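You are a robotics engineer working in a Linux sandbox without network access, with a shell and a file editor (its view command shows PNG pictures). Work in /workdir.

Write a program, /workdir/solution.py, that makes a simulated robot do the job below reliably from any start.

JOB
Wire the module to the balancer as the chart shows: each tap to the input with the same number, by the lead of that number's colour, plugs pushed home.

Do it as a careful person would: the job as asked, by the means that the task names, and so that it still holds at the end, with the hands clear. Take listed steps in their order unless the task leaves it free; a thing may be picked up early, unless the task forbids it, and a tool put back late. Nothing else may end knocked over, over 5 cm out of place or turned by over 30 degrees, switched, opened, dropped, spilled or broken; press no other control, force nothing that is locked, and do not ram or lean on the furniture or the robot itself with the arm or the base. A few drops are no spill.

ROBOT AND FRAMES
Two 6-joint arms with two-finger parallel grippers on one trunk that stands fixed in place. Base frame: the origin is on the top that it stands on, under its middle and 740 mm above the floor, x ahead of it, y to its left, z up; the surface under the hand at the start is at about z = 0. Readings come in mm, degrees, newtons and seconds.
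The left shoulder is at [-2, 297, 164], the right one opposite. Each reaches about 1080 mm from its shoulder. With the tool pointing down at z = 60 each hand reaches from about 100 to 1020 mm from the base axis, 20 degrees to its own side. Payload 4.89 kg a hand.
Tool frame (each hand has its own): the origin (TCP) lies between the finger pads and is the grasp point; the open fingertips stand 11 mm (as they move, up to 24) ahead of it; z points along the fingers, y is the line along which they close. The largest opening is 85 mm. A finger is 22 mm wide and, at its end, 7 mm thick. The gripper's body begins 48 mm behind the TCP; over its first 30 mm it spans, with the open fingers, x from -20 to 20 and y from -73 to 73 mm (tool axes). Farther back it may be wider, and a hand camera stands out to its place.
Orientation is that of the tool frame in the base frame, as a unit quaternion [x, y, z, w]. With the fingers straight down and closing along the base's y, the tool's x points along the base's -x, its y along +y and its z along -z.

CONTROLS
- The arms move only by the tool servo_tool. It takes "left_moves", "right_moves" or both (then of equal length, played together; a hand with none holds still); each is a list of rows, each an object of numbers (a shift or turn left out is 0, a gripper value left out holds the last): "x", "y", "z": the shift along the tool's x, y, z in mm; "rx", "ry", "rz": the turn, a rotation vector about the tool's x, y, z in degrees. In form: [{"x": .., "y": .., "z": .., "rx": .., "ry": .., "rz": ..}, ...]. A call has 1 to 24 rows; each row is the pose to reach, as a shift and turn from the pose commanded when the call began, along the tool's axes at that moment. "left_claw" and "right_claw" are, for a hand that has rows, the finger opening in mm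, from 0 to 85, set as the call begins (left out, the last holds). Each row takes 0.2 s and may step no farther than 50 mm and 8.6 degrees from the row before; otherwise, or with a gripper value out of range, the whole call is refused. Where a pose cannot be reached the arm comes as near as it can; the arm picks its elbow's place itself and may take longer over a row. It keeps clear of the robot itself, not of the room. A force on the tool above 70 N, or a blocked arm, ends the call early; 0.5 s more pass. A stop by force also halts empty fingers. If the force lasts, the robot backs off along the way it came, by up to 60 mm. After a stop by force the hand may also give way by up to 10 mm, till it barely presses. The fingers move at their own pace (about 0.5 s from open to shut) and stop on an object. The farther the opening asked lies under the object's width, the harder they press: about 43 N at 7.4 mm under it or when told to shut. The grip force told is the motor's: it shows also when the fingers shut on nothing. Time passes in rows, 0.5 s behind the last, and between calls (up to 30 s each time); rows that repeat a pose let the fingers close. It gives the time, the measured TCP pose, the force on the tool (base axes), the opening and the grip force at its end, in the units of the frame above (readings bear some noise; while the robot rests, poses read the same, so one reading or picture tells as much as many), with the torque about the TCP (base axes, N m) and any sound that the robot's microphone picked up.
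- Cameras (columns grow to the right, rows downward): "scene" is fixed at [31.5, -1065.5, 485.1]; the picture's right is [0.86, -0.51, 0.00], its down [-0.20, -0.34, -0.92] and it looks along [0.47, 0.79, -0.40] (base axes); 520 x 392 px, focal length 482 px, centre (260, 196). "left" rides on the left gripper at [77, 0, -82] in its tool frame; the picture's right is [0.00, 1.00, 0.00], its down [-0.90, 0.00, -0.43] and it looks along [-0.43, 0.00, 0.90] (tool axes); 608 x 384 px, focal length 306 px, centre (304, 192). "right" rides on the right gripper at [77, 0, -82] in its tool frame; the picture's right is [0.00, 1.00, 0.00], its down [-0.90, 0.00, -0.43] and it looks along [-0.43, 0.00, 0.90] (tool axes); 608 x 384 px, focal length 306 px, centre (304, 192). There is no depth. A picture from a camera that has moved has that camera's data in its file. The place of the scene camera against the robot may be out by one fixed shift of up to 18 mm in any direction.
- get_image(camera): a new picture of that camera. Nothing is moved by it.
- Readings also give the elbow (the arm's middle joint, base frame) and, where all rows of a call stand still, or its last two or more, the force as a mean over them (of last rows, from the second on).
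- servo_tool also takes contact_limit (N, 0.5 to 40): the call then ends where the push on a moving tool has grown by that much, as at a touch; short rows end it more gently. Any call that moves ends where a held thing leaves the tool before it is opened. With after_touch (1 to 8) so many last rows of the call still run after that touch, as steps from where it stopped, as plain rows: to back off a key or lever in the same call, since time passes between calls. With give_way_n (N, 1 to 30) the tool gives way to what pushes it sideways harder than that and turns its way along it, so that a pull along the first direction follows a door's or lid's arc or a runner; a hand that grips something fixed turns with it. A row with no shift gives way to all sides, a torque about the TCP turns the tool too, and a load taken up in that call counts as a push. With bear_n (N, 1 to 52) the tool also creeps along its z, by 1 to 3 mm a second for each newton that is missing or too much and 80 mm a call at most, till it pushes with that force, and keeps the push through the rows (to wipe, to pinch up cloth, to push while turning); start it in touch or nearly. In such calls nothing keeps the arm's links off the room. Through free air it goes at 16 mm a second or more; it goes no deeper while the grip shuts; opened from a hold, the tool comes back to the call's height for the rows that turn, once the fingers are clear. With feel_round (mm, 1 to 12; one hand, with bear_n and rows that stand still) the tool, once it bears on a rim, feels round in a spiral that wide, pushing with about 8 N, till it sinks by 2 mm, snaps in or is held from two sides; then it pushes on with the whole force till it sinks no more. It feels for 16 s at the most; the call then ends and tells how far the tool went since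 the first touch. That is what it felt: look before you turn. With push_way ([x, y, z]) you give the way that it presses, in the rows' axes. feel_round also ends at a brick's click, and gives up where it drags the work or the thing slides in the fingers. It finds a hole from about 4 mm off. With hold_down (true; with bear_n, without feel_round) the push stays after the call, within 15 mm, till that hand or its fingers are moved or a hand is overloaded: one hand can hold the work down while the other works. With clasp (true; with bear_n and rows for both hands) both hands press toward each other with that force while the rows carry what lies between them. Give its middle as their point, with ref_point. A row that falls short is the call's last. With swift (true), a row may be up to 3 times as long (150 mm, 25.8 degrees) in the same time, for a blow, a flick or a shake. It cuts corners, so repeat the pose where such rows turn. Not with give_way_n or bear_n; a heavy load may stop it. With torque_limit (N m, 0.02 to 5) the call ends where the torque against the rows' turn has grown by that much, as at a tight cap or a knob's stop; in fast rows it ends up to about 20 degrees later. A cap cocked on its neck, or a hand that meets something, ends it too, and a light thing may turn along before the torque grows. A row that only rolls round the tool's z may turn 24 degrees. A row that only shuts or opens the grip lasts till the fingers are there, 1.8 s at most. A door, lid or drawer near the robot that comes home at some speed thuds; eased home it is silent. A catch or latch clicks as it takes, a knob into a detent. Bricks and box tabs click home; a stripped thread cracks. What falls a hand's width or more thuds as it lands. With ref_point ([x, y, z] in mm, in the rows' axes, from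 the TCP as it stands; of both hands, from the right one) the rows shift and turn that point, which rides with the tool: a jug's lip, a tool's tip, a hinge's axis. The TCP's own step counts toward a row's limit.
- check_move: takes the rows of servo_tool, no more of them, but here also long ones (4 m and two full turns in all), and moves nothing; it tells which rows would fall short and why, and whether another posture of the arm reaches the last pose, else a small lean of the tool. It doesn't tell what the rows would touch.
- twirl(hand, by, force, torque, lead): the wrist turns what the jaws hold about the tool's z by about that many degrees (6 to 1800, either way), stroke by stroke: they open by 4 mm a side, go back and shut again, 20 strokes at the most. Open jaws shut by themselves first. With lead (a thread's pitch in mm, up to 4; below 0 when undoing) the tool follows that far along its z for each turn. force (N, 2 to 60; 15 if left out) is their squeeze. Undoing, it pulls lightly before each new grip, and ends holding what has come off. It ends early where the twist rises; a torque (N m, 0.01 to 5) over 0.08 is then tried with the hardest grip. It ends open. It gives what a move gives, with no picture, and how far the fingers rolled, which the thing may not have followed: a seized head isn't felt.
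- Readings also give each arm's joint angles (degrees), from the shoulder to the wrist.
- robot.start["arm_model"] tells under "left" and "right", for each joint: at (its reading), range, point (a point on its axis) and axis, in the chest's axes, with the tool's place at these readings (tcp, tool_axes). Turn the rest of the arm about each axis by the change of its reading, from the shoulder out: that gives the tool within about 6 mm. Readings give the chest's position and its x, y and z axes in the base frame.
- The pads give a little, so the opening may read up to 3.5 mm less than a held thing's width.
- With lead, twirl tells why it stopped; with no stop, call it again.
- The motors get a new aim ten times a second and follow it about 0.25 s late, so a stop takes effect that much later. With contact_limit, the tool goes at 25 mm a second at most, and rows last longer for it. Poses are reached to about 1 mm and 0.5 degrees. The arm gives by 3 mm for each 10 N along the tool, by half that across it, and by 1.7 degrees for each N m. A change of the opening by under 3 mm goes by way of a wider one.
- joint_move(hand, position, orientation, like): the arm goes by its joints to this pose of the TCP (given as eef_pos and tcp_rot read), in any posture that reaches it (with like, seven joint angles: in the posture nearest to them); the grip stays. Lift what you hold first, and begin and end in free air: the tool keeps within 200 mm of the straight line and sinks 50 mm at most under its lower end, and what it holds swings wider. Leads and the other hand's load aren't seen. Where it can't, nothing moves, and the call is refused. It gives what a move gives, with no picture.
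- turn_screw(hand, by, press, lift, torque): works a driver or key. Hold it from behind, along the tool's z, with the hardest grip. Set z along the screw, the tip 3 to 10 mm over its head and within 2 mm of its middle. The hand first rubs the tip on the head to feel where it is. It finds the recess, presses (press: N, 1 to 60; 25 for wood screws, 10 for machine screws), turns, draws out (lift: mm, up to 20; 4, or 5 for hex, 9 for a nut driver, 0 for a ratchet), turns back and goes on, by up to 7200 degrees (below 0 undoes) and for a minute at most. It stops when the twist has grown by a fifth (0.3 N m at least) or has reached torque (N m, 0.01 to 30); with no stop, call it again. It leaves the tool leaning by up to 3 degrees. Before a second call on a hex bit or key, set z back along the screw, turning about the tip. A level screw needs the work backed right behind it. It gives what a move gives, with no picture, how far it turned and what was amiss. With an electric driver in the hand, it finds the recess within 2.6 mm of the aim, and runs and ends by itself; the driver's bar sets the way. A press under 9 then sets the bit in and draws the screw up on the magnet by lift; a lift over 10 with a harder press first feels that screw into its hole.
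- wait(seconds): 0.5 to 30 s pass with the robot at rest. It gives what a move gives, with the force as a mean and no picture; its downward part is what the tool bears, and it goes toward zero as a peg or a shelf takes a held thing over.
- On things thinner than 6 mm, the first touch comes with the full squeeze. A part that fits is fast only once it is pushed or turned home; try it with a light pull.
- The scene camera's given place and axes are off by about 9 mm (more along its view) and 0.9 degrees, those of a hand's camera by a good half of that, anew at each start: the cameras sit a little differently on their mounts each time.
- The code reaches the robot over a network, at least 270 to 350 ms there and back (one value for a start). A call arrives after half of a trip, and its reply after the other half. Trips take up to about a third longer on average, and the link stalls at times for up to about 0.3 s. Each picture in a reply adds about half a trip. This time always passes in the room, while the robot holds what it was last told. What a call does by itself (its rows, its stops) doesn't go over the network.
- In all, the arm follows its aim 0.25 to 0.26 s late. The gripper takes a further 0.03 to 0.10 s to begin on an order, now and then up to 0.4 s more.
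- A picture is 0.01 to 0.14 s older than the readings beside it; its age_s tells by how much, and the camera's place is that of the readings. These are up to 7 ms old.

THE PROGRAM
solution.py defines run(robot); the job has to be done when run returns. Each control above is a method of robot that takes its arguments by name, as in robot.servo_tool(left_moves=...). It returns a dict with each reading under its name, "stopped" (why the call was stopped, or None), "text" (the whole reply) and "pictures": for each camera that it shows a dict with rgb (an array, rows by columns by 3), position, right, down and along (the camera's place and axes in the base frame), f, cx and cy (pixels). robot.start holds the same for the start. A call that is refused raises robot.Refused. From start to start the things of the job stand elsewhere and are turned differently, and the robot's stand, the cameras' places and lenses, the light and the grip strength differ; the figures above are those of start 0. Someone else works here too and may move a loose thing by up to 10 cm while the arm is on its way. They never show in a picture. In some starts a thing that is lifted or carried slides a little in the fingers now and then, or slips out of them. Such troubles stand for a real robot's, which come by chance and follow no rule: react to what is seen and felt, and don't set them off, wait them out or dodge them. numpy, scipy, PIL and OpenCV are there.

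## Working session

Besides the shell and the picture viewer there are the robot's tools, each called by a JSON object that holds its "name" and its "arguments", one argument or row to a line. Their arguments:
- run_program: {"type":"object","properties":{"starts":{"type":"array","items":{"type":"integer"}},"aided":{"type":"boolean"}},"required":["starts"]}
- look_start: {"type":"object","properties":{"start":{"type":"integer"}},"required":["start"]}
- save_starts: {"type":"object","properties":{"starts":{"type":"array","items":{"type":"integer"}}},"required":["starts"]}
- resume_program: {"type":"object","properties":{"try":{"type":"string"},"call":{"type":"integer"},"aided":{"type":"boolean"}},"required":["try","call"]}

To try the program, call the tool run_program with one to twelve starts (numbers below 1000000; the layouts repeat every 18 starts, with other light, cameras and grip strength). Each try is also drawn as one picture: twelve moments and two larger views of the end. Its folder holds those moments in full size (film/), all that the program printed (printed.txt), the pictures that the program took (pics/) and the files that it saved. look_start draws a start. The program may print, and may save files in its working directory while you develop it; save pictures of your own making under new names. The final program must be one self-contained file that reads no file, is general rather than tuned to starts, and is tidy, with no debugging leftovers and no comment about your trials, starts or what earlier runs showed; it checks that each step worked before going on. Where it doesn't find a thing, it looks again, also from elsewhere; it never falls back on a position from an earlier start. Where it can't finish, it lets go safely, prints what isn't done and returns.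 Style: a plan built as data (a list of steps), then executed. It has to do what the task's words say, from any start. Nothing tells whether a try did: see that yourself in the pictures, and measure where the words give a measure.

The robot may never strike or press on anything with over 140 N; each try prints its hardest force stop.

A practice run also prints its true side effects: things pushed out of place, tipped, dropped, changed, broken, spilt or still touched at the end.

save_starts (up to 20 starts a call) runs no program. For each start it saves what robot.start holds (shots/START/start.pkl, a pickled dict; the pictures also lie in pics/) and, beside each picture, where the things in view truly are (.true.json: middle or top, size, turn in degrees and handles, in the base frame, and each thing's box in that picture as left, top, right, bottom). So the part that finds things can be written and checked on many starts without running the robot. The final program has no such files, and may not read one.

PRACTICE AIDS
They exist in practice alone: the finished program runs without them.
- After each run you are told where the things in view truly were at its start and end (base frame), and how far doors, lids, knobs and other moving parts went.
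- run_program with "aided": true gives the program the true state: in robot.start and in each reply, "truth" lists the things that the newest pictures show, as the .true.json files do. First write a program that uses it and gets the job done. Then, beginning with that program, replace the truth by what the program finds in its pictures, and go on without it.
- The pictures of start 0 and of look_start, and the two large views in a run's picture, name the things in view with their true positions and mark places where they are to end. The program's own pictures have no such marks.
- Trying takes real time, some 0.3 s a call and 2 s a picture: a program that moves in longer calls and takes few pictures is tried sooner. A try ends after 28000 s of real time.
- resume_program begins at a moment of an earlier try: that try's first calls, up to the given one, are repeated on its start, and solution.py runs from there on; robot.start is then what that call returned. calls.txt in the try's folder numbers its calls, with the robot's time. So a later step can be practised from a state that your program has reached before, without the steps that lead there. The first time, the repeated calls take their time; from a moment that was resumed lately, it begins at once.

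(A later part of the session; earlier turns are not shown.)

```bash
cd /workdir && for s in 1 2 3 5 8 9 12; do echo "=== $s"; grep -E "RESULT|set_on|mounted|comes up|slack|ways" runs/025_start$s/log.txt | cut -c1-200; cat runs/025_start$s/printed.txt | tail -8 | cut -c1-200; done
```

```text
=== 1
212#111 RESULT green NOT freed
=== 2
202#107 RESULT yellow NOT freed
=== 3
180#102 RESULT white NOT freed
445#182 RESULT yellow NOT freed
=== 5
280#128 RESULT white NOT freed
=== 8
240#115 RESULT black NOT freed
=== 9
191#109 RESULT blue NOT freed
=== 12
211#114 RESULT green NOT freed
```

```bash
cd /workdir && cat src/p8_hands.py
```

```text
# ---------------------------------------------------------------- handling

PUSH_LIMIT, HOVER, RELEASE, WELCOME = 22.0, 66.0, 20.5, 30.0
HOME_WITHIN, INSERT_TRIES = 1.0, 5
SEAT_YAWS = (0, -12, 12, -35, 35, -60, 60, -90, 90, -120, 120, -145, 145, -168, 168, 180)
STROKES, STROKE_LENGTH, HARDEST_PULL = ((14, 4), (22, 4), (14, 7), (26, 7), (20, 10)), 68.0, 115.0
Seat = namedtuple("Seat", "cost yaw winding")


def swing(tool, root, stops):
    """Poses of a tool that carries the point root through these stops, and turns about it as they are turned."""
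    return [T @ pose(-root) @ tool for A, B in itertools.pairwise([pose(root)] + stops) for T in straight(A, B, 3)]


class Hold:
    """A plug in a hand.  It keeps count of how far the plug's turns wind its lead round it, for a lead
    that is wound by over half a turn gets under the plug and keeps it from going home."""

    def __init__(self, hand, kind, tool, T, course):
        self.hand, self.kind, self.tool, self.course = hand, kind, tool, course
        self.grip = inverse(tool) @ T
        if kind in PINCHED:
            middle, pin = PINCHED[kind].mean(axis=0), self.grip[:3, 2]
            boot = np.cross([0, np.sign(self.grip[1, 1]), 0], pin) if kind == "top" else self.grip[:3, 0]
            squared = frame(pin * [1, 0, 1], boot)
            self.grip = pose(carry(self.grip, middle) * [1, 0, 1] - squared @ middle, squared)

    def hang(self):
        """How much lead there is between the fingers and the plug."""
        return distance(self.grip[:3, 3], UP * TIP) if self.kind == "lead" else 0.0

    def winding(self, tools):
        """The winding in degrees with the hand at these poses; at 0 the boot points to the lead's far end."""
        (far_end, start, bend), first, plugs = self.course, self.tool @ self.grip, tools @ self.grip
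        swing = wrist_yaw(self.hand, tools) - wrist_yaw(self.hand, self.tool)
        turned = swing + wrapped(heading(plugs) - heading(first) - swing)
        circled = wrapped(bearing(far_end - plugs[..., :3, 3]) - bearing(far_end - first[:3, 3]))
        return bend + wrapped(heading(first) - start) + turned - circled

    def passed(self, tool, taking):
        """The other hand's hold once it has taken the plug over; the poses are of this hand and of that."""
        T = tool @ self.grip
        course = Course(self.course.far_end, heading(T), self.winding(tool)[0])
        return Hold(OTHER[self.hand], "top", taking, T, course)

    def best_seat(self, seats, shunned=()):
        """Of these yaws and tool poses, the one with the lead little wound and the boot toward the other box."""
        yaws, windings = seats[0], self.winding(seats[1])
        costs = np.minimum(np.abs(yaws), 90) / 18 + np.maximum(np.abs(windings) - 100, 0) / 12
        costs += sum(12 * (np.abs(windings - winding) < 65) for winding in shunned)
        return min(map(Seat, costs, yaws, windings))

    def passing_cost(self, tool, grip, seats):
        """What it costs to seat the plug if the other hand takes it over with this grip."""
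        return self.passed(tool, tool @ self.grip @ grip).best_seat(seats).cost + 2.0 * (grip[0, 0] > 0)

    def offers(self, headings, slopes):
        """Axes of the plug that show its back to the other hand."""
        upright = frame(UP, self.grip[2, :3]).T
        return [frame(turn(UP, 90 * SIDE[self.hand] + by) @ turn([0, 1, 0], slope) @ [1, 0, 0], -UP) @ upright
                for by in headings for slope in slopes]

    def fitting(self, takers, spare):
        """Those of the other hand's grips that leave this much room between the two hands."""
        giving, T = posture(self.hand, self.tool, 22), self.tool @ self.grip
        return [(grip, seats) for grip, seats in takers
                if hands_gap(giving, posture(OTHER[self.hand], T @ grip, WELCOME))[0] > spare]


class Handler:
    """Takes, passes, carries and seats one plug at a time."""

    def __init__(self, rig, bench):
        self.rig, self.bench = rig, bench
        self.hold = self.colour = None

    # -------- taking and letting go

    def plug(self):
        return self.rig.at[self.hold.hand] @ self.hold.grip

    def shut(self, hand, kind):
        low, high = WIDTHS[kind]
        return low < self.rig.claw(hand, 0) < high

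    def holds(self):
        low, high = WIDTHS[self.hold.kind]
        return max(low - 0.5, 0.5) < self.rig.opening[self.hold.hand] < high + 1

    def check_hold(self):
        if not self.holds():
            raise Trouble(f"the plug slipped in the {self.hold.hand} hand")

    def nudge(self, by, step=STEP_MM, **options):
        hand = self.hold.hand
        return self.rig.line(hand, shifted(self.rig.aim[hand], by), step, **options)

    def approach(self, hand, goal, slack):
        """Move in along the fingers, gently.  False if something was in the way."""
        rig = self.rig
        if rig.settle(hand, backed(goal, 16), 0.8, 7):
            for _ in range(2):
                short = (goal[:3, 3] - rig.at[hand][:3, 3]) @ goal[:3, 2]
                if short < 0.6 or not rig.line(hand, backed(rig.aim[hand], -short), 3.5, contact_limit=6):
                    break
        return distance(rig.at[hand][:3, 3], goal[:3, 3]) < slack

    def withdraw(self, hand, opening, by=55):
        self.rig.claw(hand, opening)
        self.rig.line(hand, backed(self.rig.aim[hand], by), 25)

    def seize(self, grasp, T, colour, course, anchor):
        """Close the fingers on the plug; anchor is where the other end of its lead is held fast, if it is."""
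        rig, hand = self.rig, grasp.hand
        rig.park(OTHER[hand], [grasp.T, backed(grasp.T, 48)])
        rig.travel(hand, backed(grasp.T, 48), grasp.opening)
        if not self.approach(hand, grasp.T, {"pin": 3.5, "sides": 3.0}.get(grasp.kind, 6)):
            self.withdraw(hand, grasp.opening)
            raise Trouble("the fingers met something on the way in")
        tool = rig.at[hand]
        if not self.shut(hand, grasp.kind):
            width = rig.opening[hand]
            self.withdraw(hand, max(grasp.opening, width + 5))
            raise Trouble(f"the fingers shut to {width} mm")
        self.hold, self.colour = Hold(hand, grasp.kind, tool, T, course), colour
        hang = self.hold.hang()
        rig.loads[hand] = Load(np.clip(hang, 25, 60), anchor, LEASH - 0.5 * hang)

    def lift(self):
        pin = self.plug()[:3, 2]
        risen = self.nudge(32 * (-pin if pin[2] < -0.9 and self.hold.kind == "top" else UP), 8, contact_limit=PUSH_LIMIT)
        self.check_hold()
        if not risen and self.rig.stopped:
            raise Trouble("the plug does not come up")

    def carry_to(self, goal):
        self.rig.travel(self.hold.hand, goal)
        self.check_hold()

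    def measure(self, views):
        """Find anew how the plug sits in the fingers."""
        hold = self.hold
        grip, quality = fit_held(views, self.colour, self.rig.at[hold.hand], hold.grip, hold.kind)
        if quality < 0.2 and hold.kind == "pin":
            raise Trouble("the plug is not seen in the hand")
        if quality > 0.1:
            hold.grip = grip

    def let_go(self, opening):
        hold, self.hold = self.hold, None
        del self.rig.loads[hold.hand]
        self.withdraw(hold.hand, max(opening, OPENINGS.get(hold.kind, 0)))

    def put_down(self, place, toward):
        """Lay the held plug on the mat at this place, with its lead running toward that point if the arm allows."""
        rig, hold = self.rig, self.hold
        hand, grip, hang, axes = hold.hand, hold.grip, hold.hang(), rig.aim[hold.hand][:3, :3]
        if hold.kind == "top":
            axes = turn(np.cross(UP, self.plug()[:3, 0]) @ axes[:, 1] * axes[:, 1], 35) @ axes
        points = np.vstack([finger_points(25)] + [carry(grip, OUTLINE)] * (hold.kind != "lead"))
        height = 3 + 5 * (hold.kind == "lead") - (points @ axes[2]).min()
        options = []
        for yaw in range(-150, 181, 30):
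            turned = turn(UP, yaw) @ axes
            run = unit(turned @ (UP * TIP - grip[:3, 3] if hang else grip[:3, 0]) * [1, 1, 0])
            tool = pose((place - turned @ grip[:3, 3]) * [1, 1, 0] + UP * height, turned)
            above = shifted(tool, UP * max(70, hang + 20) - run * max(hang - 45, 0))
            if rig.gap(hand, [tool, above], 25, 2).min() > 0:
                cost = 0.003 * abs(yaw) + 0.008 * abs(hold.winding(tool)[0]) - run @ unit((toward - place) * [1, 1, 0])
                options.append((cost, tool, above))
        for _, tool, above in sorted(options, key=lambda option: option[0]):
            with contextlib.suppress(NoWay):
                rig.park(OTHER[hand], [tool, above])
                self.carry_to(above)
                rig.line(hand, tool, 5, contact_limit=6)
                return self.let_go(25)
        raise NoWay("there is no way to lay the plug down")

    def give_up(self):
        """Lower whatever is held till it rests on something, and let it go."""
        rig, hand = self.rig, self.hold.hand
        if rig.opening[hand] > 0.5:
            other = rig.standing(OTHER[hand])
            way = [shifted(rig.aim[hand], UP * -by) for by in range(0, 300, 5)]
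            way = list(itertools.takewhile(lambda T: rig.gap(hand, T, 25, 6, other)[0] > 0, way))
            if way:
                rig.play({hand: way}, contact_limit=5)
        self.let_go(25)

    # -------- plugs that are stuck

    def tow(self, stuck, side):
        """Walk the held plug outward, so that the lead drags its other plug from where it is stuck into the open."""
        x, y = self.bench.rows["balancer"][:2]
        places = np.mgrid[-100:451:50, 250:701:50, 110:111].reshape(3, -1).T * [1, side, 1] + [x, y, 0]
        dragged = places + unit(stuck - places) * np.minimum(np.linalg.norm(stuck - places, axis=1), LEASH)[:, None]
        order = np.argsort(np.linalg.norm(dragged - [x + 95, y + side * 280, 0], axis=1))
        for place, yaw in itertools.product(places[order[:40]], (0, -45, 45)):
            with contextlib.suppress(NoWay):
                return self.carry_to(pose(place, turn(UP, yaw) @ self.rig.aim[self.hold.hand][:3, :3]))

    def feasible(self, hand, path, opening):
        """The first poses of the path, as far as the hand can follow it and back away from there."""
        poses = np.array(path)
        gaps = np.minimum(*(self.rig.gap(hand, poses @ pose([0, 0, -by]), opening, -1) for by in (0, 50)))
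        return path[:np.cumprod((gaps > 0) & (poses[:, 2, 2] < -0.4)).sum()]

    def mounting(self, hand, tool, T, strip):
        """Poses that swing a plug, held at T, round the root of its lead and onto the strip; and the degrees left over."""
        root, boot = carry(T, LEAD_ROOT), T[:3, 0]
        goal = carry(strip.T, np.clip(carry(inverse(strip.T), root), [-16, -80, 7.5], [16, 80, 99]))
        angle, axis = max(np.degrees(np.arccos(-boot[2])) - 15, 0), np.cross(boot, -UP)
        path = swing(tool, root, [pose(goal, turn(axis, part * angle)) for part in (0.35, 1)])
        path = [tool] + self.feasible(hand, path, OPENINGS["ends"])
        return path, angle - angle_between(tool, path[-1])

    def squaring(self, hand, tool, T, strip):
        """Poses that swing a hand which holds a plug at T till its fingers close along the strip, or None."""
        root, closing, along = carry(T, LEAD_ROOT), tool[:3, 1], strip.T[:3, 1]
        goal, level = np.maximum(root + UP, [-np.inf, -np.inf, 20]), turn(np.cross(UP, closing), np.degrees(np.arcsin(closing[2])))
        off = wrapped(2 * (bearing(along) - bearing(closing))) / 2
        for spare, half_turn in itertools.product((0, 25), (0, 180)):
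            by = off - np.sign(off) * half_turn
            path = swing(tool, root, [pose(goal, level), pose(goal, turn(UP, by - np.clip(by, -spare, spare)) @ level)])
            ends = [shifted(path[-1], way * 30 * along + UP * 8) for way in (-1, 1)]
            if abs(by) < 130 and len(self.feasible(hand, path + ends, 14)) == len(path) + 2:
                return path
        return None

    def slacken(self, lowest):
        """Give way to the lead's pull, but not to below this height."""
        for _ in range(4):
            force, height = self.rig.force[self.hold.hand], self.rig.aim[self.hold.hand][2, 3]
            step = np.maximum(force / 2.2, [-np.inf, -np.inf, lowest - height])
            if np.linalg.norm(step) < 2.2:
                break
            self.nudge(step, 10)

    def comes_up(self, limit):
        """Whether the held plug can be lifted with less than this force; if not it is put back."""
        hand = self.hold.hand
        start = self.rig.aim[hand]
        risen = self.nudge(UP * 50, 2.2, contact_limit=limit)
        self.check_hold()
        if not risen:
            self.rig.line(hand, start, 10)
        return risen

    def set_on(self, strip):
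        """Leave the held plug, whose lead is pinched in this strip, on top of it.  Gives its place."""
        hand = self.hold.hand
        self.rig.play({hand: self.mounting(hand, self.rig.aim[hand], self.plug(), strip)[0]}, contact_limit=20)
        place = self.plug()[:3, 3]
        self.let_go(25)
        return place

    def work_free(self, strip, ways):
        """Draw a lead that is pinched in this strip out of it, by pulling its plug along the strip; slowly at first."""
        rig, hand = self.rig, self.hold.hand
        rig.play({hand: self.squaring(hand, rig.aim[hand], self.plug(), strip) or [rig.aim[hand]]}, contact_limit=25)
        lowest, rig.peak_force = rig.aim[hand][2, 3], 0.0
        for way, (slope, step) in itertools.product(ways, STROKES):
            self.check_hold()
            self.slacken(lowest)
            if abs(way @ rig.aim[hand][:3, 1]) < 0.7 or rig.peak_force > HARDEST_PULL:
                break
            goal = shifted(rig.aim[hand], STROKE_LENGTH * turn(np.cross(way, UP), slope) @ way)
            rig.play({hand: self.feasible(hand, straight(rig.aim[hand], goal, step), 14) or [rig.aim[hand]]})
            if self.holds() and np.linalg.norm(rig.force[hand]) < 10 and not rig.stopped and self.comes_up(15):
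                return
        self.slacken(lowest)
        self.let_go(25)
        raise Trouble("its lead stays pinched in a strip")

    # -------- passing from hand to hand

    def seats(self, hand, grip, socket):
        """The yaws at which this hand can seat a plug that it holds like this, and its poses there; or None."""
        yaws = np.array([yaw for yaw in SEAT_YAWS if self.bench.boot_has_room(socket, yaw)])
        tools = np.array([self.bench.seated(socket, yaw) for yaw in yaws]) @ inverse(grip)
        clear = np.all([self.rig.gap(hand, pose(UP * by) @ tools, RELEASE, 1) > 0 for by in (0, HOVER)], axis=0)
        return (yaws[clear], tools[clear]) if clear.any() else None

    def takers(self, hand, socket):
        """The grips from behind (tool in the plug's frame) with which this hand can seat the plug, with their seats."""
        ways = [(grip, self.seats(hand, inverse(grip), socket)) for grip in top_grips()]
        return [(grip, seats) for grip, seats in ways if seats is not None]

    def prospect(self, hold, socket, takers):
        """What it would cost to seat a plug from this hold; None if it would have to be laid down first."""
        if hold.kind == "top":
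            seats = self.seats(hold.hand, hold.grip, socket)
            return seats and hold.best_seat(seats).cost
        takers = hold.fitting(takers, 2) if hold.kind == "pin" else []
        if not takers:
            return None
        place = (hold.tool[:3, 3] + self.bench.seated(socket)[:3, 3]) / 2 * [1, 1, 0] + UP * 185
        tools = np.array([pose(place, axes) for axes in hold.offers((-30, 30), (45,))]) @ inverse(hold.grip)
        return min([hold.passing_cost(tool, *taker) for tool in tools[solve_arm(hold.hand, tools)[1] > 0]
                    for taker in takers], default=5.0)

    def meetings(self, socket):
        """Poses of the plug in the air at which the other hand can take it over, and its grips; the best first."""
        rig, hold = self.rig, self.hold
        giver, taker, anchor = hold.hand, OTHER[hold.hand], rig.loads[hold.hand].anchor
        target, here = self.bench.seated(socket)[:3, 3], self.plug()[:3, 3]
        places = np.mgrid[20:171:75, -300:301:60, 140:231:45].reshape(3, -1).T + self.bench.rows["balancer"] * [1, 1, 0]
        cost = np.linalg.norm(places - here, axis=1) + np.linalg.norm(places - target, axis=1) + 0.6 * places[:, 2]
        cost += 2 * np.maximum((places[:, 1] - target[1]) * np.sign(target[1] - here[1]), 0)
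        usable = np.min([space.gap(places) for space in rig.loose], axis=0) > 55
        if anchor is not None:
            usable &= np.linalg.norm(places - anchor, axis=1) < LEASH - 45
        found, takers = [], hold.fitting(self.takers(taker, socket), 0)
        offers, wrist = hold.offers(range(-60, 61, 20), (35, 45, 55)), rig.standing(giver).joints[0, 5]
        for k in [k for k in np.argsort(cost) if usable[k] and takers]:
            poses = np.array([pose(places[k], axes) for axes in offers])
            tools = poses @ inverse(hold.grip)
            giving, leaving = posture(giver, tools, 22), rig.gap(giver, tools @ pose([0, 0, -70]), 22)
            gaps = np.minimum(rig.gap(giver, tools, 22, 15), leaving)
            costs = cost[k] + 0.2 * np.abs(giving.joints[:, 5] - wrist) + 100 * np.abs(poses[:, 2, 2] + 0.707)
            for grip, seats in takers:
                room = np.min([gaps] + [rig.gap(taker, poses @ backed(grip, by), WELCOME, 15, giving) for by in (0, 75)], axis=0)
                options = [(costs[n] - 8 * min(room[n], 12) + 40 * hold.passing_cost(tools[n], grip, seats), poses[n], grip)
                           for n in np.flatnonzero(room > 0)]
                found += sorted(options, key=lambda option: option[0])[:1]
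            if len(found) >= 12:
                break
        return [option[1:] for option in sorted(found, key=lambda option: option[0])]

    def hand_over(self, socket):
        """Pass the plug, held by its pin, to the other hand, which takes it from behind."""
        tried = []
        for _ in range(6):
            for meeting, grip in self.meetings(socket):
                if all(distance(meeting[:3, 3], place) > 1 for place in tried):
                    tried.append(meeting[:3, 3])
                    with contextlib.suppress(NoWay):
                        self.carry_to(meeting @ inverse(self.hold.grip))
                        return self.receive(socket, grip)
                    break
        raise Trouble("the plug could not be handed over")

    def receive(self, socket, grip):
        rig, bench, hold = self.rig, self.bench, self.hold
        giver, taker = hold.hand, OTHER[hold.hand]
        views, takers, giving = [bench.look(giver)], self.takers(taker, socket), rig.standing(giver)
        for _ in range(3):
            standby = backed(self.plug() @ grip, 70)
            rig.travel(taker, standby, WELCOME)
            views.append(bench.look(taker))
            self.measure(views)
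            T = self.plug()
            grips = [(hold.passing_cost(rig.at[giver], way, seats) + 0.03 * angle_between(T @ way, standby), way)
                     for way, seats in takers
                     if rig.gap(taker, [T @ backed(way, by) for by in (0, 35, 70)], WELCOME, 5, giving).min() > -3]
            if not grips:
                raise NoWay("the other hand cannot reach the plug")
            grip = min(grips, key=lambda option: option[0])[1]
            if angle_between(T @ grip, standby) < 20:
                break
        else:
            rig.travel(taker, backed(T @ grip, 70), WELCOME)
        rig.line(taker, backed(T @ grip, 40), 20)
        reached = self.approach(taker, T @ grip, 5)
        taken = hold.passed(rig.at[giver], rig.at[taker])
        if not (reached and self.shut(taker, "top")):
            self.withdraw(taker, WELCOME, 70)
            self.check_hold()
            raise NoWay("the other hand did not get hold of the plug")
        self.hold, rig.loads[taker] = taken, rig.loads.pop(giver)
        self.withdraw(giver, 22, 70)
        self.check_hold()

    # -------- seating

    def height(self, home):
        return self.plug()[2, 3] - home[2, 3]

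    def over(self, home, height):
        """The tool pose that holds the plug at this height above its home."""
        return shifted(home @ inverse(self.hold.grip), UP * height)

    def inspect(self, socket):
        """Measure the grip, with the hand's own camera and from the side.  Gives the row of sockets as seen, or None."""
        bench, hand, T = self.bench, self.hold.hand, self.plug()
        views = [bench.look(hand)]
        with contextlib.suppress(Trouble):
            views.append(bench.near_look(OTHER[hand], carry(T, [0, 0, 25]),
                                         lambda ways: 80 * np.minimum(np.abs(ways @ T[:3, 1]), 0.78), 200.0))
        rows = [bench.row_seen(view, socket.box) for view in views]
        row = next((row for row in rows if row is not None), None)
        for view, own in zip(views, rows):
            if own is not None:
                view.move(bench.seated(socket, 0, row)[:3, 3] - bench.seated(socket, 0, own)[:3, 3])
        self.measure(views)
        if socket.box == "module":
            bench.follow_module(views)
        return row

    def gauge(self, socket, home):
        """Touch the box beside the socket with the pin, to learn just how far it stands out.  False if it is held up."""
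        rig, hold = self.rig, self.hold
        beside = shifted(self.over(home, PIN_LENGTH + 5), -10 * self.bench.seated(socket)[:3, 0])
        if rig.gap(hold.hand, self.over(home, 0), RELEASE, -9, rig.standing(OTHER[hold.hand]))[0] < 0:
            rig.park(OTHER[hold.hand], [self.over(home, 0)])
        if not rig.line(hold.hand, beside, contact_limit=CARRY_LIMIT):
            return False
        self.nudge(UP * -11, 1.5, contact_limit=5)
        error = self.height(home) - PIN_LENGTH
        if rig.stopped and -3 < error < 4:
            hold.grip = inverse(rig.at[hold.hand]) @ shifted(self.plug(), UP * -error)
        self.nudge(UP * 4)
        return True

    def push_in(self, home):
        """Lower the pin into the socket and push; if it binds, let the plug right itself and push again."""
        rig, hand = self.rig, self.hold.hand
        if not rig.settle(hand, self.over(home, PIN_LENGTH + 3), 0.55, CARRY_LIMIT):
            return
        self.nudge(UP * -10.5, 2, contact_limit=6)
        if self.height(home) > PIN_LENGTH - 4:
            self.nudge(UP * 2)
            rig.play({hand: [rig.aim[hand]] * 2}, bear_n=16, feel_round=4, push_way=list(-rig.aim[hand][2, :3]))
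        if self.height(home) < PIN_LENGTH - 4:
            self.nudge(UP * -(self.height(home) + 10), 3, contact_limit=PUSH_LIMIT)
        if 3.3 < self.height(home) < 9:
            rig.claw(hand, 17)
            rig.claw(hand, 0)
            self.nudge(UP * -(self.height(home) + 10), 3, contact_limit=PUSH_LIMIT)
        self.check_hold()

    def brush(self, socket, home):
        """Draw the plug out and sweep round the socket with its pin, to push aside a lead that lies there."""
        rig, hand = self.rig, self.hold.hand
        self.nudge(UP * (PIN_LENGTH + 5 - self.height(home)), 4)
        if rig.settle(hand, self.over(home, PIN_LENGTH + 1.2), 0.55, CARRY_LIMIT):
            middle, axes = rig.aim[hand], self.bench.seated(socket)[:3, :3]
            spiral = [shifted(middle, axes @ (turn(UP, 30 * k)[0] * [14, 8, 0]) * min(k / 8, 1)) for k in range(1, 22)]
            rig.play({hand: spiral + [middle]}, contact_limit=6)

    def insert(self, socket):
        """Carry the plug, held from behind, to its socket and push it home.  If a lead gets under it, it is
        drawn out and tried at another yaw; in the end it is left standing in the socket as far as it goes."""
        rig, bench, hold, shunned = self.rig, self.bench, self.hold, []
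        for tries_left in range(INSERT_TRIES)[::-1]:
            seats = self.seats(hold.hand, hold.grip, socket)
            if seats is None:
                raise Trouble(f"the {hold.hand} hand cannot reach the socket")
            seat = hold.best_seat(seats, shunned)
            home = bench.seated(socket, seat.yaw)
            rig.park(OTHER[hold.hand], [self.over(home, 0), self.over(home, 80)])
            self.carry_to(self.over(home, HOVER))
            home = bench.seated(socket, seat.yaw, self.inspect(socket))
            if distance(home[:2, 3], self.plug()[:2, 3]) > 25:
                continue
            if self.gauge(socket, home):
                self.push_in(home)
            if HOME_WITHIN < self.height(home) < 5:
                if shunned:
                    self.brush(socket, home)
                    self.push_in(home)
                shunned.append(seat.winding)
            if self.height(home) < (HOME_WITHIN if tries_left else 9):
                return self.let_go(RELEASE)
            self.nudge(UP * (HOVER - self.height(home)), 6)
            self.check_hold()
        raise Trouble("the plug does not go in")

    def press(self, socket):
        """Push on the back of the plug in this socket with shut fingers.  Gives its height above its home."""
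        rig, home = self.rig, self.bench.seated(socket)
        for hand, side in itertools.product(hands_for(home[:3, 3]), (-1, 1)):
            tool = reaching(carry(home, -UP * BODY[2]), -UP, side * home[:3, 0], 0)
            if rig.gap(hand, [tool, backed(tool, 40)], 0, 1).min() > 0:
                rig.park(OTHER[hand], [tool, backed(tool, 40)])
                rig.travel(hand, backed(tool, 40), 0)
                rig.settle(hand, backed(tool, 18), 1.2, PUSH_LIMIT)
                rig.line(hand, backed(tool, -11), 3, contact_limit=PUSH_LIMIT)
                height = rig.at[hand][2, 3] - tool[2, 3]
                rig.line(hand, backed(tool, 50), 25)
                return height
        raise Trouble("no hand can press the plug")
```

```bash
cd /workdir && cat src/p9_job.py src/p7_grasp.py
```

```text
# ---------------------------------------------------------------- the job

ORDER = (4, 3, 2, 1, 5, 6, 7, 8)
ROUNDS, MOST_TUGS = 4, 4
Step = namedtuple("Step", "title action arguments tries")
Find = namedtuple("Find", "point socket mate anchor")


class Lead:
    """One lead: its sockets, its colour, and what has been tried on it."""

    def __init__(self, number, colour):
        self.sockets, self.colour = [Socket(box, number) for box in SOCKET_TOP], colour
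        self.side = 1 if number < 4 else -1
        self.failures, self.places, self.hints = [], [], []
        self.stuck, self.pinched, self.tugs = None, None, 0

    def setbacks(self, point):
        """The tool poses that have failed on the plug at this point."""
        return [tool for place, tool in self.failures if distance(place, point) < 25]

    def repeats(self, point, grasp):
        """How often much the same grasp has failed on the plug at this point."""
        return sum(distance(grasp.T[:3, 3], tool[:3, 3]) < 10 and angle_between(grasp.T, tool) < 20
                   for tool in self.setbacks(point))


class Job:
    def __init__(self, robot):
        self.rig = Rig(robot)
        self.bench = Bench(self.rig)
        self.handler = Handler(self.rig, self.bench)
        self.leads, self.views, self.verified = [], [], set()

    def find_boxes(self):
        if not self.bench.tables:
            self.bench.find_boxes()

    def read_chart(self):
        if not self.bench.tables:
            raise Trouble("the boxes have not been found")
        if not self.leads:
            self.leads = [Lead(number, colour) for number, colour in enumerate(self.bench.read_chart())]

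    def open_sockets(self, lead):
        return [socket for socket in lead.sockets if socket not in self.bench.plugged]

    def place(self, socket):
        return self.bench.seated(socket)[:3, 3]

    def loose(self, point):
        return all(distance(point, self.place(socket)) > 18 for socket in self.bench.plugged)

    def standing(self, point, slack):
        """Whether a plug with its middle here stands in a hole or a socket."""
        holes = np.vstack([self.bench.holes()] + [self.bench.sockets(box) for box in SOCKET_TOP])
        return np.linalg.norm(holes + UP * BODY[2] - point, axis=1).min() < slack

    def surveys(self, lead):
        """Sets of pictures in which the lead's plugs may show: first its side of the bench, then farther afield."""
        bench, (x, y) = self.bench, self.bench.rows["balancer"][:2]
        for side, eyes in ((lead.side, [(70, 260, 0), (260, 260, 8)]), (lead.side, [(90, 60, 0), (250, 60, 5), (-20, 100, -12)]),
                           (lead.side, [(-10, 330, -15), (130, 470, 0), (300, 420, 15)]), (-lead.side, [(70, 260, 0), (260, 260, 8)])):
            poses = [looking(np.array([x + ahead, y + side * aside, 390]), lean) for ahead, aside, lean in eyes]
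            for hand in HANDS[::side]:
                self.rig.park(OTHER[hand], poses)
                self.views = bench.try_looks(hand, poses)
                if self.views:
                    yield self.views
                    break

    def candidates(self, lead, views):
        """Places where a loose plug of this lead seems to be, the one to take first at the front."""
        bench, sockets = self.bench, self.open_sockets(lead)
        points = lead.hints + bench.standing_spots(views, lead.colour)
        points += [spot for spot, _ in bench.spots(views, lead.colour)
                   if self.loose(spot) and all(distance(spot, point) > 35 for point in points)]
        if len(sockets) == 1:
            anchor = self.place(next(socket for socket in lead.sockets if socket not in sockets))
            return [Find(point, sockets[0], anchor, anchor) for point in points if distance(point, anchor) < LEASH + 70][:4]
        options = []
        for rank, point in enumerate(points[:4]):
            other = points[0 if rank else min(1, len(points) - 1)]
            mate = None if other is point else other
            anchor = mate if self.standing(other, 14) else None
            cramped = min(thing.gap(point) for thing in bench.things()[:2]) < 60 or self.strip_beside(point) is not None
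            cost = 400 * len(lead.setbacks(point)) + 1000 * (rank > 1) - 150 * self.standing(point, 14) - 200 * cramped
            cost -= 300 * (rank < len(lead.hints))
            pulls = [max(distance(other, self.place(socket)) - 270, 0) * (1 if anchor is None else 5)
                     + 0.3 * abs(point[0] - self.place(socket)[0]) - 1000 * (distance(point, self.place(socket)) < 14)
                     for socket in sockets]
            options.append((cost + min(pulls), Find(point, sockets[np.argmin(pulls)], mate, anchor)))
        return [find for _, find in sorted(options, key=lambda option: option[0])]

    def study(self, lead, point):
        """Look closely at a place.  Gives the pose of the lead's plug there and the pictures, or None."""
        bench, views, standing = self.bench, [], self.standing(point, 1)
        for count in range(1, 6):
            views.append(bench.close_look(point, views))
            if count > 1 and not standing:
                spots = [spot for spot, _ in bench.spots(views, lead.colour, 2)
                         if distance(spot[:2], point[:2]) < 60 and self.loose(spot)]
                if not spots and count > 2:
                    return None
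                point = spots[0] if spots else point
            if count > 2:
                holes = np.vstack([bench.holes()] + [self.place(socket) - UP * BODY[2] for socket in self.open_sockets(lead)])
                fit = fit_plug(views, lead.colour, point, bench.things(), bench.strips(), holes)
                quality = fit.quality + 0.28 * (self.standing(fit.T[:3, 3], 4) and fit.T[2, 2] < -0.95)
                if quality < 0.4 or not self.loose(fit.T[:3, 3]):
                    return None
                if quality > 0.5 and (fit.lead > 0.025 or count == 5):
                    return fit.T, views
        return None

    def finds(self, lead):
        """Places worth a close look, survey after survey; a plug that is known to be stuck comes last."""
        seen, stuck = [], []
        for count, views in enumerate(self.surveys(lead)):
            if count == 0:
                self.bench.follow_module(views)
            for find in self.candidates(lead, views):
                if all(distance(find.point, point) > 20 for point in seen):
                    seen.append(find.point)
                    if lead.stuck is not None and distance(find.point, lead.stuck) < 40:
                        stuck.append(find)
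                    else:
                        yield find
        yield from stuck

    def locate(self, lead):
        """Find a loose plug of the lead.  Gives its pose, the close pictures of it, and what was found from afar."""
        for find in self.finds(lead):
            with contextlib.suppress(Trouble):
                found = self.study(lead, find.point)
                if found is not None:
                    return *found, find
        self.call_for_tow(lead, np.mean([self.place(socket) for socket in lead.sockets], axis=0) * [1, 1, 0])
        raise Trouble("no loose plug of it was found")

    def call_for_tow(self, lead, point):
        """Have the lead's other plug taken next, out of its socket if need be, to drag this one into the open."""
        lead.stuck = point
        for socket in lead.sockets:
            if self.bench.plugged.pop(socket, None):
                lead.hints = [self.place(socket)]

    def choose(self, lead, T, views, find):
        """The best grasp, the lead's course, and whether the plug can go to the socket without being laid down."""
        handler, point, best = self.handler, T[:3, 3], (-np.inf, None, None, False)
        in_reach = find.anchor is None or distance(find.anchor, self.place(find.socket) + UP * 70) < LEASH
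        takers = {hand: handler.takers(OTHER[hand], find.socket) for hand in HANDS}
        for reach, leaning, most in ((60, False, 80), (120, True, 300)):
            points, own = clutter(views, T, lead.colour, reach)
            course = lead_course(T, points[own], find.mate)
            for grasp in rank_grasps(self.rig, T, grasp_options(T, points[own], leaning), points, own, most):
                if grasp.merit <= best[0]:
                    break
                hold = Hold(grasp.hand, grasp.kind, grasp.T, T, course)
                seating = handler.prospect(hold, find.socket, takers[grasp.hand]) if in_reach else None
                if seating is None:
                    cost = 9 * (grasp.kind in PINCHED)
                else:
                    cost = 0.7 * min(seating, 9) + 3 * len(lead.setbacks(point))
                option = (grasp.merit - cost - 3 * lead.repeats(point, grasp), grasp, course, seating is not None)
                best = max(best, option, key=lambda option: option[0])
            if best[0] > -11:
                break
        return best[1:]

    @contextlib.contextmanager
    def attempt(self, lead, point, grasp):
        """If what follows goes wrong, note the grasp as a failure and lay the plug down if it is still held."""
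        try:
            yield
        except Trouble:
            lead.failures.append((point, grasp.T))
            if self.handler.hold is not None and self.handler.holds():
                with contextlib.suppress(Trouble):
                    self.lay_down(lead, point)
            raise

    def connect(self, lead, T, views, find):
        """Take a loose plug of the lead and seat it or, if it lies badly, lay it down in a better place."""
        handler, point = self.handler, T[:3, 3]
        grasp, course, direct = self.choose(lead, T, views, find)
        if grasp is None or len(lead.setbacks(point)) % 4 == 3:
            lead.failures.append((point, T))
            self.call_for_tow(lead, point)
            raise Trouble("its plug cannot be taken where it lies")
        towing = lead.stuck is not None and distance(lead.stuck, point) > 40 and len(self.open_sockets(lead)) == 2
        with self.attempt(lead, point, grasp):
            handler.seize(grasp, T, lead.colour, course, None if towing else find.anchor)
            handler.lift()
            if towing:
                handler.tow(lead.stuck, lead.side)
            lead.stuck = None
            if not direct:
                return self.lay_down(lead, point)
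            if grasp.kind == "pin":
                handler.hand_over(find.socket)
            handler.insert(find.socket)
            self.bench.plugged[find.socket] = lead.colour

    def lay_down(self, lead, origin):
        handler, hand = self.handler, self.handler.hold.hand
        load = self.rig.loads[hand]
        for place in self.bench.free_places(self.views, lead.colour, origin, load, hand, lead.places + [origin]):
            with contextlib.suppress(NoWay):
                handler.put_down(place, origin if load.anchor is None else load.anchor)
                lead.places.append(place)
                lead.hints = [place + UP * 4]
                return
        raise Trouble("there is no place to lay the plug down")

    def strip_beside(self, point):
        """The strip on or against which a plug with its middle here lies, if any."""
        strip = min(self.bench.strips(), key=lambda strip: strip.gap(point))
        return strip if strip.gap(point) < 18 and not self.standing(point, 5) else None

    def seems_pinched(self, lead, T):
        """Whether the plug lies at a strip, and its boot points into the strip or it has not come away before."""
        point, strip = T[:3, 3], self.strip_beside(T[:3, 3])
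        known = lead.pinched is not None and distance(lead.pinched, point) < 35
        return strip is not None and bool(known or strip.gap(carry(T, LEAD_ROOT)) < 1 or lead.setbacks(point))

    def ways_along(self, lead, strip, point):
        """The directions along the strip in which no plug stands near this point."""
        standing = [spot for other in self.leads if self.open_sockets(other)
                    for spot in self.bench.standing_spots(self.views, other.colour) if distance(spot, point) > 20]
        outward = strip.T[:3, 1] * np.sign(carry(inverse(strip.T), point)[1]) * (-1) ** lead.tugs
        return [way for way in (outward, -outward) if all(distance(spot, point + 55 * way) > 62 for spot in standing)]

    def freeing_grasp(self, lead, T, strip, points, own):
        """A grasp that is firm enough to pull the plug along the strip, or else one to set it on the strip, or None."""
        handler, rated = self.handler, []
        for grasp in rank_grasps(self.rig, T, side_options(T), points, own)[:60]:
            if handler.squaring(grasp.hand, grasp.T, T, strip):
                rated.append((grasp.merit + 12, grasp))
        for grasp in rank_grasps(self.rig, T, end_options(T), points, own, 500)[:150]:
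            rated.append((grasp.merit - 0.25 * handler.mounting(grasp.hand, grasp.T, T, strip)[1], grasp))
        return max(rated, key=lambda option: option[0] - 5 * lead.repeats(T[:3, 3], option[1]), default=(0, None))[1]

    def free(self, lead, T, views, find):
        """Work a pinched lead loose and lay its plug down, or take the plug one step toward that."""
        handler, point = self.handler, T[:3, 3]
        strip, (points, own) = self.strip_beside(point), clutter(views, T, lead.colour, 60)
        fitted, T = T, min((T @ roll for roll in LOOK_ALIKE_TURNS[:4]), key=lambda T: max(strip.gap(carry(T, LEAD_ROOT)), 5))
        grasp = self.freeing_grasp(lead, T, strip, points, own)
        if grasp is None:
            return self.connect(lead, fitted, views, find)
        with self.attempt(lead, point, grasp):
            handler.seize(grasp, T, lead.colour, lead_course(T, points[own], find.mate), find.anchor)
            if not handler.comes_up(7):
                if grasp.kind == "ends":
                    lead.failures.append((point, grasp.T))
                    lead.hints = [handler.set_on(strip)]
                    return
                ways = self.ways_along(lead, strip, point)
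                lead.tugs += 1
                handler.work_free(strip, ways)
            lead.pinched, lead.tugs = None, 0
            self.lay_down(lead, point)

    def wire(self, number, hard_cases):
        """Seat both plugs of a lead.  One that is pinched in a strip is a hard case, left till the strips are clear."""
        if not self.leads:
            raise Trouble("the chart has not been read")
        lead = self.leads[number - 1]
        for _ in range(8):
            if not self.open_sockets(lead) or lead.pinched is not None and not (hard_cases and lead.tugs < MOST_TUGS):
                return
            T, views, find = self.locate(lead)
            self.verified = {socket for socket in self.verified if abs(socket.number - number + 1) > 1}
            if self.seems_pinched(lead, T):
                lead.pinched, lead.hints = T[:3, 3], [T[:3, 3]]
                if hard_cases:
                    self.free(lead, T, views, find)
            else:
                lead.hints = []
                self.connect(lead, T, views, find)
        if self.open_sockets(lead):
            raise Trouble("its plug does not come to lie well")

    def check(self):
        """Press on the seated plugs; one that is missing or not home counts as loose again."""
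        sockets = sorted(set(self.bench.plugged) - self.verified)
        if sockets:
            self.bench.find_module_again()
        for socket in sockets:
            height = self.handler.press(socket)
            if -3.5 < height < HOME_WITHIN:
                self.verified.add(socket)
            else:
                del self.bench.plugged[socket]
                self.leads[socket.number].hints += [self.place(socket)] * bool(height > 0)

    def retire(self):
        for hand in HANDS:
            self.rig.travel(hand, PARKING[hand][0], 85)

    def undone(self):
        if not self.leads:
            return ["all of the wiring"]
        return [f"{lead.colour} lead to the {socket.box}" for lead in self.leads for socket in self.open_sockets(lead)]

    def execute(self, step):
        for _ in range(step.tries):
            try:
                return step.action(self, *step.arguments)
            except Trouble as trouble:
                print(f"{step.title}: {trouble}")
                if self.handler.hold is not None:
                    with contextlib.suppress(Trouble):
                        self.handler.give_up()


def run(robot):
    plan = [Step("find the boxes", Job.find_boxes, (), 2), Step("read the chart", Job.read_chart, (), 2)]
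    plan += [Step(f"wire lead {number}", Job.wire, (number, hard_cases), 5)
             for hard_cases in (False, True) for number in ORDER]
    plan += [Step("press every plug home", Job.check, (), 2), Step("clear the hands", Job.retire, (), 3)]
    job = Job(robot)
    for _ in range(ROUNDS):
        for step in plan:
            job.execute(step)
        if not job.undone():
            print("All eight leads are wired.")
            return
    print("Not done:", ", ".join(job.undone()))


# ---------------------------------------------------------------- grasps

TIP = fingertip(0)
WIDTHS = {"top": (11.3, 14.0), "pin": (2.6, 5.2), "body": (10.5, 19.0), "lead": (0.7, 7.5),
          "ends": (29.0, 36.0), "sides": (11.3, 13.8)}
OPENINGS = {"ends": 40, "sides": 22}
Grasp = namedtuple("Grasp", "merit kind hand T opening")
Course = namedtuple("Course", "far_end start bend")


def clutter(views, T, colour, reach):
    """Points on leads and other plugs within reach of this plug, and which of them have its colour."""
    shape = (reach + 1, reach + 1, reach // 3 + 15)
    corner = np.array([T[0, 3] - reach, T[1, 3] - reach, max(T[2, 3] - shape[2], 2)])
    cells = np.indices(shape, np.int16).reshape(3, -1).T
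    parts = [Box(T, 2 * BODY + 2), Box(T @ pose([0, 0, 25]), [6, 6, 21])]
    for view in views:
        painted = view.shares[..., :BACKDROP].max(axis=2) > 50
        cells = np.vstack([some[view.sample(painted, view.project(corner + 2 * some)) | ~view.sees(corner + 2 * some, 0)]
                           for some in np.array_split(cells, len(cells) // 50000 + 1)])
    alive, votes = np.ones((len(cells), 8), bool), np.zeros((len(cells), 8), np.int8)
    for view in views:
        points = corner + 2 * cells
        shares = view.shares[..., :8].copy()
        shares[..., PAINT_INDEX["yellow"]] += view.shares[..., PAINT_INDEX["gold"]]
        shares = cv2.morphologyEx(shares, cv2.MORPH_OPEN, np.ones((3, 3), np.uint8))
        pixels = view.project(points)
        body, pin = (part.hit(view.eye, points - view.eye)[0] for part in parts)
        seen = view.sees(points, 0) & (np.minimum(body, pin) > 1)
        alive &= ~seen[:, None] | (view.sample(shares, pixels) > 100)
        telling = np.tile(seen[:, None], 8)
        telling[:, PAINT_INDEX["white"]] &= np.isinf(view.sample(view.known_depth, pixels))
        telling[:, PAINT_INDEX["yellow"]] &= np.isinf(pin)
        telling[:, PAINT_INDEX[colour]] &= np.isinf(body)
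        cells, alive, votes = (a[alive.any(axis=1)] for a in (cells, alive, votes + telling))
    points = corner + 2.0 * cells
    alive &= (votes >= 2) & (np.min([part.gap(points) for part in parts], axis=0) > 2)[:, None]
    for flags in alive.T:
        grid = np.zeros(shape, bool)
        grid[tuple(cells[flags].T)] = True
        lumps = ndimage.label(grid, np.ones((3, 3, 3)))[0][tuple(cells[flags].T)]
        flags[flags] = np.bincount(lumps)[lumps] >= 16
    return points[alive.any(axis=1)], alive[alive.any(axis=1), PAINT_INDEX[colour]]


def lead_course(T, lead, far_end):
    """Where the plug's lead ends, its bearing a little way from the plug, and the angle between the two."""
    here, way = carry(T, LEAD_ROOT), T[:3, 0]
    for _ in range(7):
        offsets = lead - here
        lengths = np.linalg.norm(offsets, axis=1)
        ahead = offsets[(lengths > 6) & (lengths < 14) & (offsets @ way > 0.4 * lengths)]
        if len(ahead) >= 3:
            here, way = here + ahead.mean(axis=0), unit(ahead.mean(axis=0))
    run = (here - T[:3, 3] + 50 * way) * [1, 1, 0]
    start = bearing(run) if np.linalg.norm(run) > 25 else heading(T)
    if far_end is None:
        far_end = T[:3, 3] + turn(UP, start) @ [250, 0, 0]
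    return Course(far_end, start, wrapped(start - bearing(far_end - T[:3, 3])))


def reaching(point, z, x, depth):
    """The tool pose whose fingertips reach this far past the point."""
    return pose(point + (depth - TIP) * unit(z), frame(z, x))


def top_grips(pitches=(0,), depths=(24,)):
    """Grips from behind on the narrow sides of the body, as tool poses in the plug's frame."""
    return [reaching(np.array([0, 0, depth - 11 * abs(np.sin(np.radians(pitch))) - BODY[2]]), turn([0, 1, 0], pitch) @ UP,
                     np.array([side, 0.0, 0.0]), 0) for side in (-1, 1) for pitch in pitches for depth in depths]


def off_the_mat(tool, opening):
    """The tool pose, drawn back as far as it takes for the fingertips to clear the mat, and how far that is."""
    lowest = carry(tool, finger_points(opening))[:, 2].min()
    by = max(0.9 - lowest, 0) / max(-tool[2, 2], 0.1)
    return backed(tool, by), by


def grasp_options(T, lead, leaning):
    """Ways to take a plug, as (kind, tool pose, opening, cost); lead holds points on its lead."""
    pin, options = T[:3, 2], []
    for grip in top_grips((0, -16, 16, -32, 32), (24, 18, 14)):
        cost = 2.5 * (grip[0, 0] > 0) + 5 * abs(grip[0, 2]) + 0.2 * abs(grip[2, 3] + 16)
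        options += [("top", T @ grip, opening, cost + 0.2 * (23 - opening)) for opening in (23, 19)]
    if abs(pin[2]) < 0.8:
        square, upright = frame(pin, -UP)[:, 0], np.degrees(np.arcsin(pin[2]))
        for roll, pitch in itertools.product((0, -12, 12, -25, 25, -40, 40), (0, upright, -14, 14, -28, 28)):
            z = turn(pin, roll) @ turn(np.cross(pin, square), pitch) @ square
            for along, depth, opening in itertools.product((29, 31, 33), (3.5, 7), (17, 11)):
                tool, _ = off_the_mat(reaching(carry(T, [0, 0, along]), z, -pin, depth), opening)
                held = carry(inverse(tool) @ T, PIN_POINTS)
                hold = np.sort(np.minimum(TIP - held[:, 2], 5) * (np.abs(held[:, 0]) < 11.5))[-4:]
                if hold.min() > 1.6:
                    options.append(("pin", tool, opening, 6 + 0.04 * abs(pitch) + 0.5 * (along - 29) - 0.8 * hold.mean()
                                    + 0.25 * (17 - opening)))
    for axis, along, side, lean in itertools.product((0, 1), (0, -9), (-1, 1), (0, -30, 30)):
        if abs(T[2, axis]) < 0.6 and (axis, along) != (0, 0):
            z = turn(T[:3, axis], lean) @ frame(T[:3, axis], -UP)[:, 0]
            tool, by = off_the_mat(reaching(carry(T, [0, 0, along]), z, side * np.cross(T[:3, axis], z), 5), 25)
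            options += [("body", backed(tool, more), 25, 11 + 0.3 * (by + more)) for more in (0, 3) if by + more < 6]
    boot = carry(T, LEAD_ROOT)
    leans = [-UP] + [turn(UP, yaw) @ turn([0, 1, 0], 28) @ -UP for yaw in range(0, 360, 90) if leaning]
    _, firsts = np.unique(lead // 9, axis=0, return_index=True)
    for point in lead[firsts]:
        near = lead[np.linalg.norm(lead - point, axis=1) < 9]
        if len(near) >= 10:
            point = near.mean(axis=0)
            _, extent, (way, *_) = np.linalg.svd(near - point, full_matrices=False)
            if extent[1] < 0.55 * extent[0]:
                for side, z, (depth, opening) in itertools.product((-1, 1), leans, ((9, 19), (7, 13), (3, 13))):
                    if abs(z @ way) < 0.8:
                        tool, by = off_the_mat(reaching(point, z, side * way, depth), opening)
                        cost = 12.5 + 0.06 * distance(point, boot) - 0.3 * (depth - by) - 0.1 * (opening - 13)
                        options.append(("lead", tool, opening, cost))
    return options


def face_options(T, kind, closing, middle, places, least):
    """Ways to close on two opposite faces of a plug's body, covering at least so much of each.

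    The places are those of the fingertips: how far aside of the middle, and how far past it."""
    axis, options = np.abs(closing @ T[:3, :3]).argmax(), []
    cells, tip = (np.indices((12, 12)).reshape(2, -1).T - 5.5) / 6, fingertip(2 * BODY[axis])
    faces = carry(T, [np.insert(cells, axis, side, axis=1) * BODY for side in (-1, 1)])
    for lean, side, (aside, depth) in itertools.product(range(-48, 49, 12), (-1, 1), places):
        z = turn(closing, lean) @ frame(closing, -UP)[:, 0]
        x = side * np.cross(closing, z)
        tool = reaching(middle + aside * x, z, x, depth + TIP - tip)
        local = carry(inverse(tool), faces)
        cover = np.mean((np.abs(local[..., 0]) < 11) & (local[..., 2] < tip), axis=1).min()
        if cover > least:
            off_root = abs(carry(inverse(tool) @ T, LEAD_ROOT)[0]) * (kind == "sides")
            options.append((kind, tool, OPENINGS[kind], 0.4 * off_root - 25 * cover + 60 * (1 - abs(closing @ T[:3, axis]))))
    return options


def end_options(T):
    """Ways to take a plug's body by its two ends, with one finger above its pin or beside it."""
    places = [(aside, -2.3) for aside in (0, -4, 4, -7, 7)] + list(itertools.product((-14, 14), (3, 7)))
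    closings = [unit(T[:3, 2] * [1, 1, level]) for level in ((1, 0.5, 0) if -0.55 < T[2, 2] < -0.15 else (1,))]
    return [option for closing in closings for option in face_options(T, "ends", closing, carry(T, UP * BODY), places, 0.2)]


def side_options(T):
    """Ways to take a plug's body deep between the fingers by its narrow sides."""
    return face_options(T, "sides", T[:3, 1], T[:3, 3], list(itertools.product((0, -4, 4), range(4, 17, 2))), 0.52)


@functools.cache
def finger_points(opening):
    """Points on the outside of both fingers (tool frame)."""
    cells = np.array(list(itertools.product((-1, 0, 1), (-1, 1), (-0.3, 0.3, 0.7, 1))))
    points = np.vstack([middle + cells * size / 2 for middle, size in list(finger_blocks(opening))[:2]])
    return np.vstack([points, points * [1, -1, 1]])


def rank_grasps(rig, T, options, points, own, most=300):
    """Those of the ways to take this plug that the hands can make, the best first; points lie on what is in the way."""
    things = [solid for solid in rig.solids if solid.gap(T[:3, 3]) < 200]
    plug = carry(T, np.vstack([np.mgrid[-1:1.1:0.5, -1:1.1:0.5, -1:1.1:0.25].reshape(3, -1).T * BODY, BOOT_POINTS[:4]]))
    rated = []
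    apart = ~own | (Box(T @ pose([12, 0, BOOT_AT]), [16, 4, 4]).gap(points) > 5)
    points, own = points[apart], own[apart]
    for kind, tool, opening, cost in options:
        slant = np.degrees(np.arccos(np.clip(-tool[2, 2], -1, 1)))
        fingers = carry(tool, finger_points(opening))
        room = min([thing.gap(fingers).min() for thing in things] + [9])
        if slant > 52 or fingers[:, 2].min() < 0.6 or room < 0.8:
            continue
        back = inverse(tool)
        if kind in ("pin", "lead"):
            body = carry(back, plug)
            if min(hand_gap(body, 4).min(), hand_gap(body, opening).min()) < 1.2:
                continue
        local = carry(back, points)
        local, same = (a[(np.abs(local[:, 0]) < 19) & (local[:, 2] < TIP + 4)] for a in (local, own))
        if kind == "lead":
            local = local[~same | (np.abs(local[:, 1]) > 5)]
        gaps = np.sort(np.append(hand_gap(local, opening), [9] * 5))
        caught = (np.abs(local[:, 0]) < 11.5) & (np.abs(local[:, 1]) < opening / 2) & (local[:, 2] < TIP - 0.5)
        merit = np.clip(gaps[4], 0, 3) + 1.2 * min(room, 3) - cost - 0.07 * slant
        merit -= 7 * min(np.sum(gaps < 0) / 25, 1.5) + 13 * min(caught.sum() / 16, 1)
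        rated.append((merit, kind, tool, opening))
    rated = sorted(rated, key=lambda option: -option[0])
    grasps = []
    for hand, kind in itertools.product(HANDS, WIDTHS):
        best = [option for option in rated if option[1] == kind][:most]
        if best:
            tools = np.array([option[2] for option in best])
            opening = OPENINGS.get(kind, 20)
            clear = np.all([rig.gap(hand, tools @ pose([0, 0, -by]), opening, -1) > 0 for by in (0, 25, 60)], axis=0)
            far = 0.004 * distance(T[:3, 3], SHOULDER * [1, -SIDE[hand], 0])
            grasps += [Grasp(merit - far, kind, hand, tool, opening)
                       for (merit, _, tool, opening), ok in zip(best, clear) if ok]
    return sorted(grasps, key=lambda grasp: -grasp.merit)
```

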